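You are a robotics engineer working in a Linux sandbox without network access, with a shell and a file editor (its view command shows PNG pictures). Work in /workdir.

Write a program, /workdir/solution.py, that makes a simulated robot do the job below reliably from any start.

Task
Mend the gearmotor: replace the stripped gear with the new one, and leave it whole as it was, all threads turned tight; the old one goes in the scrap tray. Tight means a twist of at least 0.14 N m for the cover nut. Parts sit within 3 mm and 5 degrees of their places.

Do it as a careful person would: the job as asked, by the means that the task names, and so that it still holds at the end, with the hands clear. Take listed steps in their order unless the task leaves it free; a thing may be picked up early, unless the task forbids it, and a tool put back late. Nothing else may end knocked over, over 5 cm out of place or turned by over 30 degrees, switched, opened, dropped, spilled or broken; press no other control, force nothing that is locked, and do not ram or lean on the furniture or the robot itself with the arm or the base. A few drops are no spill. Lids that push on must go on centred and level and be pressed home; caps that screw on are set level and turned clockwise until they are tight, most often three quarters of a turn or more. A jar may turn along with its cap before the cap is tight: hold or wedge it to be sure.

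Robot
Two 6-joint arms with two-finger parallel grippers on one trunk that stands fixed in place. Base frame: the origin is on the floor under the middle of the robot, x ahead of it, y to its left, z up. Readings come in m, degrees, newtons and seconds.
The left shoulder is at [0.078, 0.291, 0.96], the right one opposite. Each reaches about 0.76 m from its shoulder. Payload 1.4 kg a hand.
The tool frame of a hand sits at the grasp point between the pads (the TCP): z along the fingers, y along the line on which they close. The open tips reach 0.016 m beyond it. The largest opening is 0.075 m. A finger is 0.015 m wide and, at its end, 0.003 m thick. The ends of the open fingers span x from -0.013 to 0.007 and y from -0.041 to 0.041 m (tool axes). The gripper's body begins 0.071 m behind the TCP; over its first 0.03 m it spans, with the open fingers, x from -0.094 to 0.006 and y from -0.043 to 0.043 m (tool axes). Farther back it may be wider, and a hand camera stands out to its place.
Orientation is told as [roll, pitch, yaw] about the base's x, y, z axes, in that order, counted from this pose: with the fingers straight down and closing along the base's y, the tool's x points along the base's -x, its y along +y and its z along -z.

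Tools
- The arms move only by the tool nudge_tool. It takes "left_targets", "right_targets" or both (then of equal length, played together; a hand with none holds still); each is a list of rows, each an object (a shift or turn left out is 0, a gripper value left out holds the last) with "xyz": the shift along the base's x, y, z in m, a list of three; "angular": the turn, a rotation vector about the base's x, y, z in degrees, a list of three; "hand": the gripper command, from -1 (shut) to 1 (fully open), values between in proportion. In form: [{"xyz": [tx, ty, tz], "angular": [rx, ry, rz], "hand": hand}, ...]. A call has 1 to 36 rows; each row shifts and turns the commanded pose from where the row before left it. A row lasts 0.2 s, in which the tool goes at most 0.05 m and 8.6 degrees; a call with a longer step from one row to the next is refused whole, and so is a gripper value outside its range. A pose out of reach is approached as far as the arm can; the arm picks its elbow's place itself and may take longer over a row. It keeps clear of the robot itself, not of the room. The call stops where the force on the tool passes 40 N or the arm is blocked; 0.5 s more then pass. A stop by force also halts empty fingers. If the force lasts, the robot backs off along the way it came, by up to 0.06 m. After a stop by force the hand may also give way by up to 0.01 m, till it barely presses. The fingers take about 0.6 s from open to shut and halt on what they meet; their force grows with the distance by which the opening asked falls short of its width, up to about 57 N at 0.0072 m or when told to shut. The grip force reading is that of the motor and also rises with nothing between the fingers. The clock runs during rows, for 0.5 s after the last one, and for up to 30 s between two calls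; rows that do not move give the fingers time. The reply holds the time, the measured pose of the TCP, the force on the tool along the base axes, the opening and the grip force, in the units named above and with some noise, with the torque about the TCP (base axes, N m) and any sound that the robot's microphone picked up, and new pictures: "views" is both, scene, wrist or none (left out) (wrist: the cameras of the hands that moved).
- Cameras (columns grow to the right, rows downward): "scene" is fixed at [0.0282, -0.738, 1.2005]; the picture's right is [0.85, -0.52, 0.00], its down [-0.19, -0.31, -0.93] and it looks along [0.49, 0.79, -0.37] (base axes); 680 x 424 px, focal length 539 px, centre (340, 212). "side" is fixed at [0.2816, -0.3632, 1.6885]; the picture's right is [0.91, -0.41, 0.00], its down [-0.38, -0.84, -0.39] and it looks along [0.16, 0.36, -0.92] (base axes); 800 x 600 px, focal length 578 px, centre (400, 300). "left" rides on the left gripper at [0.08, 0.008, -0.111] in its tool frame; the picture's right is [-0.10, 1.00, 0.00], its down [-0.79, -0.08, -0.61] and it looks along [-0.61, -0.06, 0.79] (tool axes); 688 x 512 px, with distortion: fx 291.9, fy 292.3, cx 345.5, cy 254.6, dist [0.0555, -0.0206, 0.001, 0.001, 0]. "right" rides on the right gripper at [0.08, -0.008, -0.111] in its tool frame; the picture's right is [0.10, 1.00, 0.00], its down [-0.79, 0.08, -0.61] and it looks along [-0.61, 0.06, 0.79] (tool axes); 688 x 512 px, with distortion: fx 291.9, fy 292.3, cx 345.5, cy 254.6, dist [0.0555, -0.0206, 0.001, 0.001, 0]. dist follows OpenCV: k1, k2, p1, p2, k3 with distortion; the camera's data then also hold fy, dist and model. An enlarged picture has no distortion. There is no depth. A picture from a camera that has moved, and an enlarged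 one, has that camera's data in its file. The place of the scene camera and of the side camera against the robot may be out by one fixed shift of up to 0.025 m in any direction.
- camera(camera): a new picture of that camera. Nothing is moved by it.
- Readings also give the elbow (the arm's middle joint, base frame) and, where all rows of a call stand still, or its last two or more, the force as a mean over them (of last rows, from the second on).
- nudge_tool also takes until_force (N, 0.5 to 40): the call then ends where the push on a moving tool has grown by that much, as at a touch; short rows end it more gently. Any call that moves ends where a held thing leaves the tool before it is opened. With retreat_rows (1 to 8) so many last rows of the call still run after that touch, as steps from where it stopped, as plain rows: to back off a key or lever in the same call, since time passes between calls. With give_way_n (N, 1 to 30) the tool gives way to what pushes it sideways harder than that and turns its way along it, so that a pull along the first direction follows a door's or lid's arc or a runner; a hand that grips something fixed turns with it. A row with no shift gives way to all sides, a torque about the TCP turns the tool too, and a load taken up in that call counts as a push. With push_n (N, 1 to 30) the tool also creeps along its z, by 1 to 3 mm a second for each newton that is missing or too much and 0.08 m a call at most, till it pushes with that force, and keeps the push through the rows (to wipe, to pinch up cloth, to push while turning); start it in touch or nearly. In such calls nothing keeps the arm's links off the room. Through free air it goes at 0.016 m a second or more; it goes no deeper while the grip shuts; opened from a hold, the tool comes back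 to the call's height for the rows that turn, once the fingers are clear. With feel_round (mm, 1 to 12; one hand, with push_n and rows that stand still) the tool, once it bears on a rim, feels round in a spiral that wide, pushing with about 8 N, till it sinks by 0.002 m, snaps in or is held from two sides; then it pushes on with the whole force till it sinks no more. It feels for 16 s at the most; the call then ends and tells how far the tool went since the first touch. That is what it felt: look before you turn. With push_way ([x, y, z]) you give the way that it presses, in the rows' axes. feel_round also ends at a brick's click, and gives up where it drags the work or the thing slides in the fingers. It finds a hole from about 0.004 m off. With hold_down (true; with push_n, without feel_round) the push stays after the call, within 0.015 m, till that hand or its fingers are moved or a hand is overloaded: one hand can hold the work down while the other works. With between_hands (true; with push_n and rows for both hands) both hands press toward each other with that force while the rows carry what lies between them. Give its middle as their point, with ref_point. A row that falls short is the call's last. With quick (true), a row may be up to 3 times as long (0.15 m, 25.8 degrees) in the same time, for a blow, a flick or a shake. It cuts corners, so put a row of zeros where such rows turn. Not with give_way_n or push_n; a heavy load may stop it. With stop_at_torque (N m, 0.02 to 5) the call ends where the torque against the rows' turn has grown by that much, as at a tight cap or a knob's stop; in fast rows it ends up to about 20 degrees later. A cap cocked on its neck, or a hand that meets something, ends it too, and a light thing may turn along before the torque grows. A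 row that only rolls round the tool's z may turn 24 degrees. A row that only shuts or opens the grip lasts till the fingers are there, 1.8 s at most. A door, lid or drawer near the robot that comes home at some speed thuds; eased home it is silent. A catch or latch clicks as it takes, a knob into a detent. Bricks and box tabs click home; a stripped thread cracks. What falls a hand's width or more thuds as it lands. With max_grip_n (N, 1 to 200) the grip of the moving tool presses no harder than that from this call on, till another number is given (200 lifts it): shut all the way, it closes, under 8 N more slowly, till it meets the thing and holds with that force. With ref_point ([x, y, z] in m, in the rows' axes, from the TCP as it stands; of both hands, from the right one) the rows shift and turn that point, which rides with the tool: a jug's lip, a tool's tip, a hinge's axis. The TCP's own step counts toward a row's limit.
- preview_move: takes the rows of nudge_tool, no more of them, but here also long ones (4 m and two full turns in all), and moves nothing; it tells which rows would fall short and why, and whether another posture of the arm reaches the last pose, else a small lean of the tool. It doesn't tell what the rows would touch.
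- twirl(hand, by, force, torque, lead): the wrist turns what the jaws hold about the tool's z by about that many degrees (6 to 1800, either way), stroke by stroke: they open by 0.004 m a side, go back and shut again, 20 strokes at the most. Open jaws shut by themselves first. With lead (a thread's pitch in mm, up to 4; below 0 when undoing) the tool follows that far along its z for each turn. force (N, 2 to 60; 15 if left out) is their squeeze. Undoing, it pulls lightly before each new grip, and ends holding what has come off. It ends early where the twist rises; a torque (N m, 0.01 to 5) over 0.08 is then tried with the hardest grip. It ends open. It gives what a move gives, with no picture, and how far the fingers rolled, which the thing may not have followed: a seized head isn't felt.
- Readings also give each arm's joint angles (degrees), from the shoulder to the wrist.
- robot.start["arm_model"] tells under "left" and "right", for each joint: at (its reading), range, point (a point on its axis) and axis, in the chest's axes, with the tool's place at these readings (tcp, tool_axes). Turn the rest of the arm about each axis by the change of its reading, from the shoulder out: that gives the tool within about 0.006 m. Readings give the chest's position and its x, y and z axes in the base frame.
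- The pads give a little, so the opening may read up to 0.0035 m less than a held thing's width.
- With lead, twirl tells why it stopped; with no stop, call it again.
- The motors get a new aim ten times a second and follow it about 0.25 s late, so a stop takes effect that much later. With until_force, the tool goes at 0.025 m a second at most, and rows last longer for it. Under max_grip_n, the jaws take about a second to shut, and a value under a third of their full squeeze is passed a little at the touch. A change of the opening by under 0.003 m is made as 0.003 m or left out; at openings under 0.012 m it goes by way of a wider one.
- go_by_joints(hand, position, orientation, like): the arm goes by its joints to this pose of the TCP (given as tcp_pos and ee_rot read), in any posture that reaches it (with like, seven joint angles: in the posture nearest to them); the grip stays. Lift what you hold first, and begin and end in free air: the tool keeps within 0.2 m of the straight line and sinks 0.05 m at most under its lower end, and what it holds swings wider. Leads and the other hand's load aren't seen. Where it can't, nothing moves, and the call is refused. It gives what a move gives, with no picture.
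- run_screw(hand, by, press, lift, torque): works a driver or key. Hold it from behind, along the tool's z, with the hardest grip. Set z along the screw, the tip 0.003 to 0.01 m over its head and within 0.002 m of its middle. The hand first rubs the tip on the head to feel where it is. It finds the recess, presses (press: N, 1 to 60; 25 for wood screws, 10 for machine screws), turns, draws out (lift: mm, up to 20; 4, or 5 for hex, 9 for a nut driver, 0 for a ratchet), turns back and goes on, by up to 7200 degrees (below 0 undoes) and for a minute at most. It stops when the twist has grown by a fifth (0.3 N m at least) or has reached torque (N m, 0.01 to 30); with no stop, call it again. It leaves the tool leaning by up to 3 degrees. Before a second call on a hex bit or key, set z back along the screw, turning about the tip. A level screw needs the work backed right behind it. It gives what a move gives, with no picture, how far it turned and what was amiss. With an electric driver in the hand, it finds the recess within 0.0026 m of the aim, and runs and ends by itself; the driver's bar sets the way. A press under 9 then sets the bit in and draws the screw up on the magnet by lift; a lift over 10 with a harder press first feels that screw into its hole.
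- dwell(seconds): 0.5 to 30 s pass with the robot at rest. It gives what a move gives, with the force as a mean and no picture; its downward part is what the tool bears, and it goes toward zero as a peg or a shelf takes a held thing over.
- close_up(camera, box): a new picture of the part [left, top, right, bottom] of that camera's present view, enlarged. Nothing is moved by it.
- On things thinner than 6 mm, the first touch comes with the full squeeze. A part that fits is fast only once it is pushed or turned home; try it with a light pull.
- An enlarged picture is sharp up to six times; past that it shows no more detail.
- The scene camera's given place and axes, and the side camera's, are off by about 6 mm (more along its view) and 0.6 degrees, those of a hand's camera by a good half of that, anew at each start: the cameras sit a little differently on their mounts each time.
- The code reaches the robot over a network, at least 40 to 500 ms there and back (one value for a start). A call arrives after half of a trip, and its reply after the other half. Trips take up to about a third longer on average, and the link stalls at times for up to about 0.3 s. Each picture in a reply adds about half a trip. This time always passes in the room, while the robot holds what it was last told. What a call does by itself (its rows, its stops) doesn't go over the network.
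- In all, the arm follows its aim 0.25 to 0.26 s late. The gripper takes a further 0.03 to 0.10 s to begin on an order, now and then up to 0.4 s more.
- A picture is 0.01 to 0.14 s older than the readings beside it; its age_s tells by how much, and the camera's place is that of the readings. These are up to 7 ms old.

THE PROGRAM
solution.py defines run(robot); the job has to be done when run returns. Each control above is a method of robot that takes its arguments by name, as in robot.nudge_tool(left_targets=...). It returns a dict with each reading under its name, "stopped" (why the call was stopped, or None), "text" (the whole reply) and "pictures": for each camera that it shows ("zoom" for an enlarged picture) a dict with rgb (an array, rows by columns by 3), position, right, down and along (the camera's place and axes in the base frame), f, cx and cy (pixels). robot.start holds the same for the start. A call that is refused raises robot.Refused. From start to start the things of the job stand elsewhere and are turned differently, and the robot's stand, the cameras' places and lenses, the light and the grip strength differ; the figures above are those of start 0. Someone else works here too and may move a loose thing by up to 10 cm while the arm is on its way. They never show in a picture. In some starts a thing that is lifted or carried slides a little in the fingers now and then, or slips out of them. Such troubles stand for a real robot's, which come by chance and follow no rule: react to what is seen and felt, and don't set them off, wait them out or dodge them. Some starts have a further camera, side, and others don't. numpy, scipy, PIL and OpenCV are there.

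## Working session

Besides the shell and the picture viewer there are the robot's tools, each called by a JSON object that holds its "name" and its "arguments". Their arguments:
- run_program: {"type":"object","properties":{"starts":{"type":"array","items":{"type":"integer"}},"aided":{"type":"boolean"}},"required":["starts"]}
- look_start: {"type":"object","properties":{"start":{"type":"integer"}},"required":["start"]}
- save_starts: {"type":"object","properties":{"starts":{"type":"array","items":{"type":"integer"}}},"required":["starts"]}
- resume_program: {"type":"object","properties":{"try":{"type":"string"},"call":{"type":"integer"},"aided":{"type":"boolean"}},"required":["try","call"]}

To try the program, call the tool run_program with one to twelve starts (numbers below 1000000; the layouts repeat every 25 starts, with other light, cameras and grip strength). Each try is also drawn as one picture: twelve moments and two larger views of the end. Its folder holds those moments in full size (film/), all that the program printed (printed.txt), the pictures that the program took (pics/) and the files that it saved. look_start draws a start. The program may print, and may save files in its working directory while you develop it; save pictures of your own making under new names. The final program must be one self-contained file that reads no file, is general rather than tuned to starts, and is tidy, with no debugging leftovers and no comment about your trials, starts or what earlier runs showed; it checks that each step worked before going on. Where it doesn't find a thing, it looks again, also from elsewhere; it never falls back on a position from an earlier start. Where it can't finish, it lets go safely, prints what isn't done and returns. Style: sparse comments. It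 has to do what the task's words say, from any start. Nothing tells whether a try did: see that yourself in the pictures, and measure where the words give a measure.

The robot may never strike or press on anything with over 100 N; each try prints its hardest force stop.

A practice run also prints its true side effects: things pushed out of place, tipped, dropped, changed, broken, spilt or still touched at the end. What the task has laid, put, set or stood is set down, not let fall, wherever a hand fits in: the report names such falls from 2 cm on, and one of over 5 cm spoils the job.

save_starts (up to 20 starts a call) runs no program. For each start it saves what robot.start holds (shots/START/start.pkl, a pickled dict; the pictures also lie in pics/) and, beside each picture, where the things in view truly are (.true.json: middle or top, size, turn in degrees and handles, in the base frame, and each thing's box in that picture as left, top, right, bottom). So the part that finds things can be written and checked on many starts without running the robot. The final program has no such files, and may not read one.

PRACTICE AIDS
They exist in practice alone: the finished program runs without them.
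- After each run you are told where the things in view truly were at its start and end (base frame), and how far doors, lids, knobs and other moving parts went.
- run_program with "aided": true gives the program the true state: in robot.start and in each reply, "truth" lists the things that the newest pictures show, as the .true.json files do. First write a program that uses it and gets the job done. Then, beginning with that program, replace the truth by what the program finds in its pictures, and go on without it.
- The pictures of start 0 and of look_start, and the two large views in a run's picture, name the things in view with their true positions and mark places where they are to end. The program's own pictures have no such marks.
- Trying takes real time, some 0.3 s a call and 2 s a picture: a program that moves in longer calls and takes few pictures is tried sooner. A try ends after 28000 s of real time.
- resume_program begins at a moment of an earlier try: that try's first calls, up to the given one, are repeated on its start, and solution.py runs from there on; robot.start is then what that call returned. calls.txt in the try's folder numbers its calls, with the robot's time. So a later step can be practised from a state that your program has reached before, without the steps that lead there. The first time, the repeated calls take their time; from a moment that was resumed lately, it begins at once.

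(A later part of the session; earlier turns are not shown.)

```bash
cd /workdir; sed -n 1,620p solution.py
```

```text
"""Mend the gearmotor. Lengths are in mm and angles in degrees unless they go to the robot."""
import functools
import itertools
import operator

import cv2
import numpy as np
from scipy.ndimage import gaussian_filter1d
from scipy.spatial import ConvexHull
from scipy.spatial.transform import Rotation

# ---------------------------------------------------------------- geometry

X, Y, Z = np.eye(3)
DOWN = np.diag([-1.0, 1.0, -1.0])
norm = np.linalg.norm
rank = operator.itemgetter(0)


def unit(v):
    return v / np.maximum(norm(v, axis=-1, keepdims=True), 1e-12)


def rot(vector):
    return cv2.Rodrigues(np.radians(np.asarray(vector, float)))[0]


def turn_of(R):
    return Rotation.from_matrix(R).as_rotvec(degrees=True)


def pose(p=(0, 0, 0), R=np.eye(3)):
    T = np.eye(4)
    T[:3, :3], T[:3, 3] = R, p
    return T


def inv(T):
    return pose(-T[:3, :3].T @ T[:3, 3], T[:3, :3].T)


def apply(T, points):
    return np.asarray(points, float) @ T[:3, :3].T + T[:3, 3]


def shifted(T, by):
    return pose(T[:3, 3] + by, T[:3, :3])


def twist(d):
    return pose(d[:3], rot(d[3:]))


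def untwist(T):
    return np.r_[T[:3, 3], turn_of(T[:3, :3])]


def pose_spread(spread, pivot):
    """The covariance of a twist about the origin, given that of a twist about a pivot."""
    move = np.eye(6)
    move[:3, 3:] = np.radians(np.cross(np.eye(3), pivot))
    return move @ spread @ move.T


def angle_between(a, b):
    return np.degrees(np.arccos(np.clip(unit(a) @ unit(b), -1, 1)))


def swing(a, b):
    """The shortest rotation that takes direction a to direction b."""
    axis = np.cross(a, b)
    if norm(axis) < 1e-9:
        axis = np.cross(a, X if abs(a[0]) < 0.9 else Y)
    return rot(unit(axis) * angle_between(a, b))


def on_level(eye, rays, height):
    """Where rays of a camera meet a level plane."""
    rays = rays @ eye[:3, :3].T
    return eye[:3, 3] + rays * (height - eye[2, 3]) / np.minimum(rays[..., 2:], -0.05)


def yaw_of(direction):
    return np.degrees(np.arctan2(direction[1], direction[0]))


def wrap(angle):
    return (angle + 180) % 360 - 180


class Hull:
    """A convex solid. Creases are tracked only where it is marked as sharp."""

    def __init__(self, points, stuff, sharp=False, tracked=True):
        self.points, self.stuff, self.sharp, self.tracked = np.array(points, float), stuff, sharp, tracked
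        hull = ConvexHull(self.points)
        self.planes, face = np.unique(hull.equations.round(5) + 0.0, axis=0, return_inverse=True)
        face = face.ravel()
        self.edges = np.array([(*np.delete(hull.simplices[i], k), face[i], face[j])
                               for i, near in enumerate(hull.neighbors)
                               for k, j in enumerate(near) if face[i] < face[j]])
        self.centre = (self.points.min(0) + self.points.max(0)) / 2
        self.reach = norm(self.points - self.centre, axis=1).max()

    def distance(self, points):
        return (points @ self.planes[:, :3].T + self.planes[:, 3]).max(-1)

    def hit(self, eye, rays):
        rate = rays @ self.planes[:, :3].T
        t = -(self.planes[:, :3] @ eye + self.planes[:, 3]) / np.where(np.abs(rate) < 1e-12, 1e-12, rate)
        enter = np.where(rate < 0, t, -np.inf).max(1)
        leave = np.where(rate >= 0, t, np.inf).min(1)
        return np.where((enter < leave) & (enter > 0), enter, np.inf)

    def rim(self):
        ends = self.points[self.edges[:, :2]]
        return np.vstack([self.points] + [line_samples(a, b, 4.0)[0] for a, b in ends])

    def outline(self, eye, step):
        facing = self.planes[:, :3] @ eye + self.planes[:, 3] > 0
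        for a, b, f, g in self.edges:
            if facing[f] != facing[g] or (self.sharp and facing[f]):
                yield line_samples(self.points[a], self.points[b], step) + (facing[f] == facing[g],)


class Round:
    """An upright cylinder."""

    def __init__(self, u, v, radius, low, high, stuff, tracked=True, samples=10):
        self.xy, self.radius, self.low, self.high = np.array([u, v], float), radius, low, high
        self.stuff, self.tracked, self.samples = stuff, tracked, samples
        self.centre = np.array([u, v, (low + high) / 2])
        self.reach = np.hypot(radius, (high - low) / 2)

    def distance(self, points):
        out = norm(points[..., :2] - self.xy, axis=-1) - self.radius
        up = np.maximum(self.low - points[..., 2], points[..., 2] - self.high)
        return np.minimum(np.maximum(out, up), 0) + np.hypot(np.maximum(out, 0), np.maximum(up, 0))

    def hit(self, eye, rays):
        o = eye[:2] - self.xy
        a, b = (rays[:, :2] ** 2).sum(1) + 1e-12, rays[:, :2] @ o
        square = b * b - a * (o @ o - self.radius ** 2)
        root = np.sqrt(np.maximum(square, 0))
        caps = (np.array([[self.low], [self.high]]) - eye[2]) / np.where(np.abs(rays[:, 2]) < 1e-12, 1e-12, rays[:, 2])
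        enter, leave = np.maximum((-b - root) / a, caps.min(0)), np.minimum((-b + root) / a, caps.max(0))
        return np.where((square > 0) & (enter < leave) & (enter > 0), enter, np.inf)

    def rim(self):
        a = np.linspace(0, 2 * np.pi, int(2 * self.radius) + 4, endpoint=False)
        ring = self.xy + self.radius * np.c_[np.cos(a), np.sin(a)]
        levels = (self.high, self.low) if self.high > self.low + 1 else (self.high,)
        return np.vstack([np.c_[ring, np.full(len(a), z)] for z in levels])

    def outline(self, eye, step):
        o = eye[:2] - self.xy
        count = max(self.samples, int(2 * np.pi * self.radius / step))
        a = (np.arange(count) + 0.5) * 2 * np.pi / count
        out = np.c_[np.cos(a), np.sin(a)]
        side = out @ o > self.radius
        for z, cap in ((self.high, eye[2] > self.high), (self.low, eye[2] < self.low)):
            ring = np.c_[self.xy + self.radius * out, np.full(count, z)]
            along = np.c_[-out[:, 1], out[:, 0], np.zeros(count)]
            yield ring[side != cap], along[side != cap], False
            if cap:
                yield ring[side], along[side], True
        if norm(o) > self.radius:
            for sign in (-1, 1):
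                a = np.arctan2(o[1], o[0]) + sign * np.arccos(self.radius / norm(o))
                xy = self.xy + self.radius * np.array([np.cos(a), np.sin(a)])
                yield line_samples(np.r_[xy, self.low], np.r_[xy, self.high], step) + (False,)


def line_samples(a, b, step):
    count = int(norm(b - a) / step)
    share = (np.arange(count)[:, None] + 0.5) / max(count, 1)
    return a + share * (b - a), np.tile(unit(b - a), (count, 1))


def block(us, vs, zs, stuff, chamfer=0.0, tracked=True):
    corners = np.array(list(itertools.product(us, vs, zs)), float)
    inward = np.sign(corners.mean(0) - corners)
    if chamfer:
        corners = np.vstack([corners + chamfer * inward * (1 - axis) for axis in np.eye(3)])
    return Hull(corners, stuff, sharp=not chamfer, tracked=tracked)


def cast(bodies, eye, rays):
    """Distance to, and stuff of, the first solid that each unit ray meets. A body is (solids, pose)."""
    depth, stuff = np.full(len(rays), np.inf), np.full(len(rays), MAT)
    for solids, T in bodies:
        o, d = apply(inv(T), eye), rays @ T[:3, :3]
        for solid in solids:
            to = solid.centre - o
            near = np.flatnonzero(to @ to - (d @ to) ** 2 < solid.reach ** 2)
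            if len(near):
                t = solid.hit(o, d[near])
                nearer = t < depth[near]
                depth[near[nearer]], stuff[near[nearer]] = t[nearer], solid.stuff
    return depth, stuff


# ---------------------------------------------------------------- pictures

MAT, STEEL, BLUE, BRASS, BLACK, BROWN, WHITE, RED, SHADE, HIDDEN = range(10)
# Red-green and blue-yellow chroma and darkness of each stuff.
LOOKS = np.array([[-0.26, 0.0, 0], [-0.01, 0.0, 0], [-0.18, 0.40, 0], [0.06, -0.32, 0], [0.0, 0.0, 0.25],
                  [0.13, -0.20, 0], [0.0, -0.02, 0], [0.70, -0.35, 0], [np.nan, np.nan, 0.15], [0.0, 0.0, 0.25]])
MAT_COLOUR = np.array([47.0, 100.0, 77.0])
# The range of those three measures on the loose parts.
RANGES = {STEEL: [(-0.08, 0.05), (-0.07, 0.08), (-2, -0.84)], WHITE: [(-0.07, 0.05), (-0.09, 0.06), (-2, -1.02)],
          BLACK: [(-0.10, 0.06), (-0.08, 0.10), (-0.92, 0)], BLUE: [(-0.35, 0.0), (0.18, 1), (-2, 0)],
          BRASS: [(-0.08, 0.22), (-1, -0.15), (-2, 0)], BROWN: [(0.03, 0.26), (-0.35, -0.10), (-2, 0)],
          RED: [(0.35, 2), (-1, 0), (-2, 0)]}


class View:
    """A picture without distortion, with its camera's pose as the robot reads it."""

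    def __init__(self, picture, gain=1.0):
        self.rgb = np.ascontiguousarray(picture['rgb'])
        self.f, self.c = float(picture['f']), np.array([picture['cx'], picture['cy']], float) - 0.5
        self.size = np.array(self.rgb.shape[1::-1])
        if picture.get('dist') is not None:
            K = np.array([[self.f, 0, self.c[0]], [0, picture['fy'], self.c[1]], [0, 0, 1]])
            self.f *= 1.045
            flat = np.array([[self.f, 0, self.c[0]], [0, self.f, self.c[1]], [0, 0, 1]])
            self.rgb = cv2.undistort(self.rgb, K, np.array(picture['dist'], float), None, flat)
        axes = np.array([picture['right'], picture['down'], picture['along']], float).T
        self.T = pose(1000 * np.array(picture['position']), Rotation.from_matrix(axes).as_matrix())
        self.gain, self.image = gain, (self.rgb * gain).astype(np.float32)

    def balance(self):
        """Even out brightness and colour cast by the green mat, if enough of it shows."""
        mat = self.mat()
        if mat.mean() > 0.08:
            gain = MAT_COLOUR / np.median(self.image[mat], 0)
            self.gain, self.image = self.gain * gain, (self.image * gain).astype(np.float32)

    def mat(self):
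        tint = looks(cv2.blur(self.image, (3, 3)))
        return (tint[..., 0] < -0.115) & (np.abs(tint[..., 1]) < 0.1)

    def likeness(self, stuff):
        """How well each pixel's colour suits a stuff (0..1)."""
        tint, (low, high) = looks(cv2.blur(self.image, (3, 3))), np.array(RANGES[stuff], np.float32).T
        return np.clip(0.7 + np.minimum(tint - low, high - tint).min(-1) / 0.04, 0, 1)

    def project(self, points):
        return self.f * points[..., :2] / np.maximum(points[..., 2:], 1.0) + self.c

    def rays(self, pixels):
        pixels = np.asarray(pixels, float)
        return unit(np.concatenate([(pixels - self.c) / self.f, np.ones(pixels.shape[:-1] + (1,))], -1))

    def inside(self, pixels, margin=0):
        return ((pixels >= margin) & (pixels <= self.size - 1 - margin)).all(-1)

    def sample(self, pixels, image=None):
        pixels = pixels.astype(np.float32)
        return cv2.remap(self.image if image is None else image, pixels[..., 0], pixels[..., 1], cv2.INTER_LINEAR,
                         borderMode=cv2.BORDER_REPLICATE)


def looks(rgb):
    total = rgb.sum(-1) + 12
    r, g, b = np.moveaxis(rgb, -1, 0) / total
    return np.stack([r - g, b - (r + g) / 2, -0.17 * np.log(total)], -1)


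class Edges:
    """The visible edges of a body in a view, with the picture's colours across each of them."""

    def __init__(self, view, solids, T, others, spacing, span, creases=True):
        eye = inv(T)[:3, 3]
        step = spacing * max(60.0, min(s.distance(eye) for s in solids)) / view.f
        pieces = [(p, d) for s in solids if s.tracked for p, d, crease in s.outline(eye, step) if creases or not crease]
        points, along = (np.concatenate(column) for column in zip(*pieces))
        seen = apply(T, points)
        pixel = view.project(seen)
        tangent = unit(view.project(apply(T, points + 0.1 * along)) - pixel)
        normal = tangent[:, ::-1] * [1, -1]
        keep = np.flatnonzero(view.inside(pixel, 4) & (seen[:, 2] > 20))
        bodies = [(solids, T)] + others(T)
        aside = np.array([0, -1, 1, -3, 3])[:, None, None] * max(1.5, view.f / 400)
        depth, stuff = cast(bodies, np.zeros(3), view.rays(pixel[keep] + aside * normal[keep]).reshape(-1, 3))
        depth, stuff = depth.reshape(5, -1), stuff.reshape(5, -1)
        good = (depth[0] > norm(seen[keep], axis=1) - 0.5) & (stuff != HIDDEN).all(0)
        keep = keep[good]
        self.view, self.points, self.pixel, self.normal = view, points[keep], pixel[keep], normal[keep]
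        self.sides = stuff[1:3, good]
        self.offsets = np.arange(-span, span + 0.01, 0.5 if span < 10 else 1.0)
        self.colours = np.zeros((0, len(self.offsets), 3))
        if len(keep):
            across = self.pixel[:, None] + self.offsets[:, None] * self.normal[:, None]
            self.colours = np.mean([view.sample(across + k * tangent[keep, None]) for k in (-1.5, 0, 1.5)], 0)

    def offset(self, T):
        return ((self.view.project(apply(T, self.points)) - self.pixel) * self.normal).sum(1)

    def rates(self, T):
        """Pixels across each edge per unit of a twist in the body's frame."""
        seen = apply(T, self.points)
        lean = (self.normal * seen[:, :2]).sum(1) / seen[:, 2]
        pull = (np.c_[self.normal, -lean] * self.view.f / seen[:, 2:]) @ T[:3, :3]
        return np.c_[pull, np.radians(np.cross(self.points, pull))]

    def strength(self):
        """How much each offset looks like the expected edge (0..1), and the place of the peak near it."""
        per_pixel = 1 / (self.offsets[1] - self.offsets[0])
        slope = norm(gaussian_filter1d(self.colours, 0.7 * per_pixel, axis=1, order=1, mode='nearest'), axis=2)
        left, right = np.roll(slope, 1, 1), np.roll(slope, -1, 1)
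        peak = (slope > left) & (slope >= right)
        peak[:, [0, -1]] = False
        place = self.offsets + 0.5 * (right - left) / np.maximum(2 * slope - left - right, 1e-6) / per_pixel
        tint = looks(self.colours)
        change = 3.6 * per_pixel * gaussian_filter1d(tint, 1.3 * per_pixel, axis=1, order=1, mode='nearest')
        expected = np.nan_to_num(LOOKS[self.sides[1]] - LOOKS[self.sides[0]])
        size = norm(expected, axis=1)
        match = np.einsum('ijk,ik->ij', change, expected) / np.maximum(size, 0.1)[:, None] ** 2
        contrast = np.clip(slope * per_pixel / (0.07 * self.colours.mean(2) + 3), 0, 1)
        typed = np.clip(1.6 * match, 0, 1) * np.sqrt(contrast)
        return peak * np.where(size[:, None] > 0.1, typed, 0.5 * contrast), np.where(peak, place, self.offsets)


def search(edges, T, spread, rng):
    """The twist within the spread (a covariance) that lays most edges onto edges in the picture."""
    strength, _ = edges.strength()
    rates, rows = edges.rates(T), np.arange(len(strength))
    root = np.linalg.cholesky(spread + 1e-9 * np.eye(6))
    rates = (rates @ root).astype(np.float32)
    best, width = np.zeros((1, 6)), 1.0
    reach = np.sqrt((rates ** 2).sum(1)).mean()
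    for blur in np.geomspace(max(1.5, 0.35 * reach), 1.0, 6):
        score = np.log(0.15 + np.minimum(1, 2.5 * blur * gaussian_filter1d(strength, blur, axis=1, mode='constant')))
        tries = np.vstack([best, best[rng.integers(len(best), size=1200)] + width * rng.standard_normal((1200, 6))])
        column = np.clip(np.rint(tries.astype(np.float32) @ rates.T - edges.offsets[0]), 0, len(edges.offsets) - 1)
        total = score[rows, column.astype(int)].mean(1) - 0.004 * (tries ** 2).sum(1)
        best, width = tries[np.argsort(-total)[:25]], min(0.6 * width, 1.2 * blur / reach)
    return root @ best[0]


def settle(edges, T, prior, spread, scales):
    """Refine the body's pose in the camera. Returns it, its information and the share of edges that were met:
    the lesser of those across its x and across its y, and their mean as far as both kinds show."""
    data = [(e, *e.strength()) for e in edges if len(e.points)]
    for scale in scales:
        info = np.linalg.inv(spread + 1e-9 * np.eye(6))
        pull, hits, count = -info @ untwist(inv(prior) @ T), np.zeros(2), np.full(2, 1.5)
        for e, strength, place in data:
            miss = place - e.offset(T)[:, None]
            vote = strength * np.exp(-0.5 * (miss / scale) ** 2)
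            rows, best = np.arange(len(vote)), vote.argmax(1)
            e.miss, e.weight = miss[rows, best], vote[rows, best] / (0.1 + vote.sum(1))
            rates = e.rates(T)
            info = info + rates.T @ (rates * e.weight[:, None]) / 4
            pull = pull + rates.T @ (e.weight * e.miss) / 4
            across = unit(rates[:, :2]) ** 2
            hits, count = hits + (vote[rows, best] > 0.15) @ across, count + across.sum(0)
        T = T @ twist(np.linalg.solve(info, pull))
    return T, info, (hits / count).min(), np.average(hits / count, weights=np.minimum(count, 15))


def track(views, solids, prior, spread, others=lambda T: [], rough=True):
    """Fit a body to views from one camera pose. Given its pose, others() lists the bodies round it."""
    T, view = prior, views[0]
    if rough:
        edges = Edges(view, solids, T, others, 9, 45, creases=False)
        if len(edges.points) < 12:
            return prior, np.linalg.inv(spread + 1e-9 * np.eye(6)), 0.0, 0.0
        T = T @ twist(search(edges, T, spread, np.random.default_rng(0)))
        T = settle([Edges(view, solids, T, others, 6, 9)], T, prior, spread, [3, 3, 2, 2, 1.5, 1.5])[0]
    T = settle([Edges(v, solids, T, others, 5, 7) for v in views], T, prior, spread, [2.5, 2, 1.5, 1.2, 1, 1])[0]
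    return settle([Edges(v, solids, T, others, 4, 4) for v in views], T, prior, spread, [1, 0.8, 0.8, 0.8])


# ---------------------------------------------------------------- kinematics


class Chain:
    """One arm's links. Angles: azimuth, shoulder, elbow, wrist pitch, wrist tilt, roll."""

    def __init__(self, start, side):
        model = start['arm_model'][side]
        point = 1000 * (np.array(model['point']) + start['chest position'])
        tcp = 1000 * (np.array(model['tcp']) + start['chest position'])
        tool = np.array(model['tool_axes'])
        self.base = np.r_[point[0, :2], point[1, 2]]
        self.shoulder = norm(point[1] - self.base)
        self.upper, self.fore = norm(point[3] - point[1]), norm(point[4] - point[3])
        self.drop = norm(np.cross(point[4] - point[5], model['axis'][5]))
        self.wrist = np.array([tool[0] @ (point[6] - tcp), 0, tool[2] @ (point[5] - tcp)])
        self.bend = model['at'][3] - angle_between(point[3] - point[1], point[4] - point[3])
        self.limits = np.array(model['range'], float)[[0, 1, 3, 4, 5, 6]]
        if model['axis'][0][2] < 0:
            self.limits[0] = -self.limits[0, ::-1]

    def joints(self, T, elbow=0.0):
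        """Joint angles for a tool pose. If it is too far off, the elbow stays bent by the given angle."""
        wrist = apply(T, self.wrist) - self.base
        azimuth = np.arctan2(wrist[1], wrist[0])
        out = np.array([np.cos(azimuth), np.sin(azimuth), 0])
        across, z = np.array([-out[1], out[0], 0]), T[:3, 2]
        pitch = np.arctan2(z @ out, z[2]) % (2 * np.pi)
        r = wrist @ out - self.shoulder - self.drop * np.sin(pitch)
        h = wrist[2] - self.drop * np.cos(pitch)
        span = np.hypot(r, h)
        bend = np.arccos(np.clip((span ** 2 - self.upper ** 2 - self.fore ** 2) / (2 * self.upper * self.fore), -1, 1))
        bend = max(bend, np.radians(elbow - self.bend))
        lean = np.arctan2(r, h) - np.arctan2(self.fore * np.sin(bend), self.upper + self.fore * np.cos(bend))
        hinge = np.cos(pitch) * out - np.sin(pitch) * Z
        roll = np.arctan2(-T[:3, 1] @ hinge, T[:3, 0] @ hinge)
        q = np.degrees([azimuth, lean, bend, pitch - lean - bend, np.arcsin(np.clip(z @ across, -1, 1)), roll])
        return q + [0, 0, self.bend, -self.bend, 90, 0]

    def frames(self, q):
        """The tool pose for joint angles, with a point and the direction of each joint's axis."""
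        links = [(self.base, Z, q[0]), (self.shoulder * X, Y, q[1]), (self.upper * Z, Y, q[2] - self.bend),
                 (self.fore * Z, Y, q[3] + self.bend), (self.drop * Z, -X, q[4] - 90), (0 * Z, Z, q[5])]
        T, points, axes = np.eye(4), [], []
        for offset, axis, angle in links:
            T = T @ pose(offset, rot(axis * angle))
            points.append(T[:3, 3])
            axes.append(T[:3, :3] @ axis)
        return T @ pose(-self.wrist), np.array(points), np.array(axes)


# ---------------------------------------------------------------- the things
# The motor's frame lies on the bench under its middle: u toward the output gear, v across, z up.

BENCH = 740.0
POST, DECK, POST_TOP, STUD_TOP, COVER_TOP, SHAFT_TOP = 98.0, 51.0, 93.0, 106.7, 99.0, 117.0
THREAD, THREAD_START = 0.8, 4.8
PINS = [(-57.3, 53.0, 68.0), (-31.4, 60.0, 75.0), (-4.9, 67.0, 82.0), (22.5, 74.0, 89.0), (51.3, 81.0, 90.0)]
SHAFT = PINS[4][0]


def frame_solids():
    solids = [block((-130, 130), (-45, 45), (0, 8), STEEL, 1), block((-108, 108), (-26, 26), (46, 51), STEEL, 1),
              Round(-80.4, 0, 5, 51, 58.5, HIDDEN, False)]
    for s in (-1, 1):
        solids += [block((100 * s, 120 * s), (-30, 30), (6, 46), BLUE, 2),
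                   block((108 * s, 120 * s), (-30, 30), (46, 51), BLUE, 1.2),
                   Round(POST * s, 0, 5, 51, POST_TOP, STEEL), Round(POST * s, 0, 2.5, POST_TOP, STUD_TOP - 1.5, STEEL)]
        for t in (-1, 1):
            solids += [block((103 * s, 120 * s), (15 * t, 25 * t), (51, 55), BLACK, 1),
                       Round(114 * s, 20 * t, 2.9, 55.9, 56, STEEL), Round(123 * s, 38 * t, 3.4, 8.8, 9, STEEL)]
    for u, seat, top in PINS:
        solids += [Round(u, 0, 4.1, 51, seat, STEEL), Round(u, 0, 2, seat, top - 0.7, STEEL)]
    return solids


class Part:
    """A loose part. The fingertips hold it at a height above its foot, where its neck is so wide.
    Its entry is the height above its seat at which it meets its pin. A round part that was dropped
    may lie at one of its resting tilts, and is then held across its girth."""

    def __init__(self, name, stuff, solids, home, height, neck, radius, entry=0.0, girth=0.0, rests=()):
        self.name, self.stuff, self.solids, self.home = name, stuff, solids, home
        self.height, self.neck, self.radius, self.entry = height, neck, radius, entry
        self.girth, self.rests = girth, rests
        self.points, self.core = np.vstack([solid.rim() for solid in solids]), solids[0].centre
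        self.bore = SHAFT * X if name == 'cover' else np.zeros(3)
        self.middle = min(self.core[2] + 2, 17.0)
        self.seated, self.T, self.last, self.berth = home is not None, None, None, None
        self.rise, self.decoys = 0.0, []
        self.square, self.dropped, self.fallen = True, False, False

    @property
    def width(self):
        return self.girth if self.fallen else self.neck

    @property
    def at_home(self):
        return self.seated and self.rise < 0.28 * self.entry

    def lose(self, last, dropped=False):
        """It has to be looked for, beginning at its last pose."""
        self.last, self.T, self.seated, self.dropped = last, None, False, self.dropped or dropped

    def canted(self, by):
        """How it comes to lie when fingers that lean sideways by an angle shut on it."""
        return pose(Z * self.height, rot(X * by)) @ pose(-Z * self.height)

    def lyings(self, point):
        """The poses other than upright in which it might lie on a point."""
        for tilt in (17, *self.rests * self.dropped) if self.rests else ():
            for azimuth in range(0, 360, {17: 60, 180: 360}.get(tilt, 30)):
                T = pose(point, rot(rot(Z * azimuth) @ X * tilt)) @ pose(-self.core)
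                yield shifted(T, Z * (point[2] - apply(T, self.points)[:, 2].min()))


def gear(name, stuff, pin, radius, pinion=12.0):
    u, seat, top = PINS[pin]
    metal = stuff in (STEEL, BRASS)
    solids = [Round(0, 0, radius, 0, 4.9, SHADE) if metal else Round(0, 0, radius, 0, 5, stuff)]
    bore = stuff if metal else SHADE
    if metal:  # only their faces have their own colour, the flanks mirror the mat
        solids += [Round(0, 0, radius, 4.9, 5, stuff, False), Round(0, 0, radius - 0.1, -0.05, 0, stuff, False)]
    solids += [Round(0, 0, 2.2, -0.1, 0, bore, samples=24)]
    if u == SHAFT:
        solids += [Round(0, 0, 7.1, 5, 11, stuff), Round(0, 0, 3, 11, 35.3, stuff), Round(0, 0, 2.2, 35.9, 36, stuff)]
        return Part(name, stuff, solids, pose([u, 0, seat]), 20, 6, radius, top - seat, 2 * radius - 2, (122,))
    solids += [Round(0, 0, pinion / 2 + 1, 5, 14.9, stuff, False), Round(0, 0, 2.2, 14.9, 15, bore, samples=24)]
    return Part(name, stuff, solids, pose([u, 0, seat]), 6, pinion, radius, top - seat, 2 * radius - 2, (142, 180))


def cover():
    rib = block((-60, 30.1), (-4.1, 4.1), (4, 16), STEEL, 1.2)
    rib.sharp = True
    solids = [block((-108, 108), (-14, 14), (0, 6), STEEL), rib, Round(SHAFT, 0, 8, 6, 11, BRASS),
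              Round(SHAFT, 0, 3.5, 10.95, 11.05, SHADE), *(Round(u, 0, 3, 5.95, 6.05, MAT) for u in (-POST, POST))]
    return Part('cover', STEEL, solids, pose([0, 0, POST_TOP]), 7.5, 8, 109, SHAFT_TOP - POST_TOP)


def nut(name, u):
    solids = [Round(0, 0, *sizes, BRASS) for sizes in ((10, 4.4, 12.8), (6, 0, 4.4), (2.5, 12.9, 13), (3.4, -0.1, 0))]
    return Part(name, BRASS, solids, pose([u, 0, COVER_TOP]), 4.5, 20, 10, STUD_TOP - COVER_TOP, 20, (48, 90, 180))


def tray():
    walls = [block((-65, 65), (44 * s, 50 * s), (0, 35), RED) for s in (-1, 1)]
    walls += [block((59 * s, 65 * s), (-50, 50), (0, 35), RED) for s in (-1, 1)]
    return Part('scrap tray', RED, walls + [block((-65, 65), (-50, 50), (0, 4), RED, tracked=False)], None, 0, 0, 82)


def finger_solids(width, calibrating=False):
    """The gripper in the tool frame, as the hand camera sees it."""
    tip = [(4.5, 0.1, 16), (-5.8, 0.1, 16), (4.5, 1.9, 16), (-5.8, 1.9, 16), (6, 0.1, 14.5), (6, 2.4, 14.5),
           (6, -0.2, -8), (6, 6.4, -8), (-22.1, -0.2, -8), (-22.1, 4, -8)]
    root = [(7, -0.7, -3), (7, 7, -3), (-20, -0.7, -3), (-20, 7, -3),
            (7, 0, -55), (7, 38, -48), (-92, 0, -55), (-92, 38, -48)]
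    solids = [block((-96, 10), (-48, 48), (-150, -53), HIDDEN, tracked=False)]
    stuff = BLACK if calibrating else HIDDEN
    for s in (-1, 1):
        solids += [Hull((np.array(tip) + Y * width / 2) * [1, s, 1], stuff, tracked=calibrating),
                   Hull((np.array(root) + Y * width / 2) * [1, s, 1], HIDDEN, tracked=False)]
    return solids


def hand_clearance(T, opening, points):
    """The least distance of points from the hand at a pose."""
    p = apply(inv(T), points)
    p = p[(norm(p - [-10, 0, -60], axis=1) < 190)]
    if not len(p):
        return 60.0
    beside = np.c_[p[:, 0], np.abs(p[:, 1]) - opening / 2, p[:, 2]]
    return min(60.0, *(s.distance(beside).min() for s in FINGER), *(s.distance(p).min() for s in HAND))


FINGER = finger_solids(0.0)[-2:]
HAND = [block((-96, 10), (-48, 48), (-240, -53), HIDDEN), block((55, 110), (-30, 30), (-150, -95), HIDDEN)]
HAND_POINTS = np.vstack([solid.points for solid in FINGER + HAND])
STAND = block((-100, 172), (-444, 444), (803, 865), HIDDEN, tracked=False)  # the plate that carries the arms
STAND_POINTS = STAND.rim()


# ---------------------------------------------------------------- the arms

TIP = np.array([-1.0, 0.0, 16.0])
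FRICTION = np.array([0.145, 0.33, 0.28, 0.28, 0.27, 0.145])  # how far each joint trails its command


class Trouble(Exception):
    """A step went wrong and may be tried again."""


class Lost(Exception):
    """The job can't be finished."""


def hand_turn(heading, pitch):
    """The hand with its camera looking along the heading, and its fingers leaning that way by the pitch."""
    return rot(Z * heading) @ rot(-Y * pitch) @ DOWN


def hand_at(tips, heading, pitch):
    R = hand_turn(heading, pitch)
    return pose(tips - R @ TIP, R)


class Arm:
    """An arm with its camera. It learns, from views of the motor, how far its readings are from the truth."""

    # Joint offsets, base shift, turn of the camera on the hand, and the play in the joints.
    DOUBT = np.r_[4.0, [2.5] * 5, 30.0, 30.0, 6.0, [0.5] * 3, 0.15, 0.25, 0.25, 0.4, 0.3, 0.3]

    def __init__(self, robot, side):
        self.robot, self.side, self.chain = robot, side, Chain(robot.start, side)
        self.note(robot.start)
        self.command = self.reading.copy()
        self.whole = View(robot.start['pictures'][side])
        self.whole.balance()
        self.camera = inv(self.reading) @ self.whole.T
        self.error, self.doubt, self.fixed_at = np.zeros(18), np.diag(self.DOUBT ** 2), self.q
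        self.lead, self.barred = np.zeros(6), []
        self.anchored, self.held, self.hold = False, None, None

    def note(self, reply):
        R = Rotation.from_euler('xyz', reply[self.side + '_ee_rot'], degrees=True).as_matrix()
        self.reading = pose(1000 * np.array(reply[self.side + '_tcp_pos']), R @ DOWN)
        self.q = self.chain.joints(self.reading)
        self.width = 1000 * reply[self.side + '_width']
        self.force = np.array(reply[self.side + '_contact_force'])
        self.torque = np.array(reply[self.side + '_torque'])
        self.reply = reply

    def truth(self, q, error=None):
        e = self.error if error is None else error
        return shifted(self.chain.frames(q + e[:6] + e[12:])[0], e[6:9]) @ pose(R=rot(e[9:12]))

    def joints_for(self, T):
        e = self.error
        return self.chain.joints(shifted(T @ pose(R=rot(-e[9:12])), -e[6:9]), 29 + e[2]) - e[:6] - e[12:]

    def limits(self, q):
        """The joints' ranges. A stretched arm can't bend its wrist fully."""
        low, high = (self.chain.limits + [0.7, -0.7]).T
        high[3] = np.interp(q[2], (30, 45, 65), (79, 82, high[3]))
        return low, high
```

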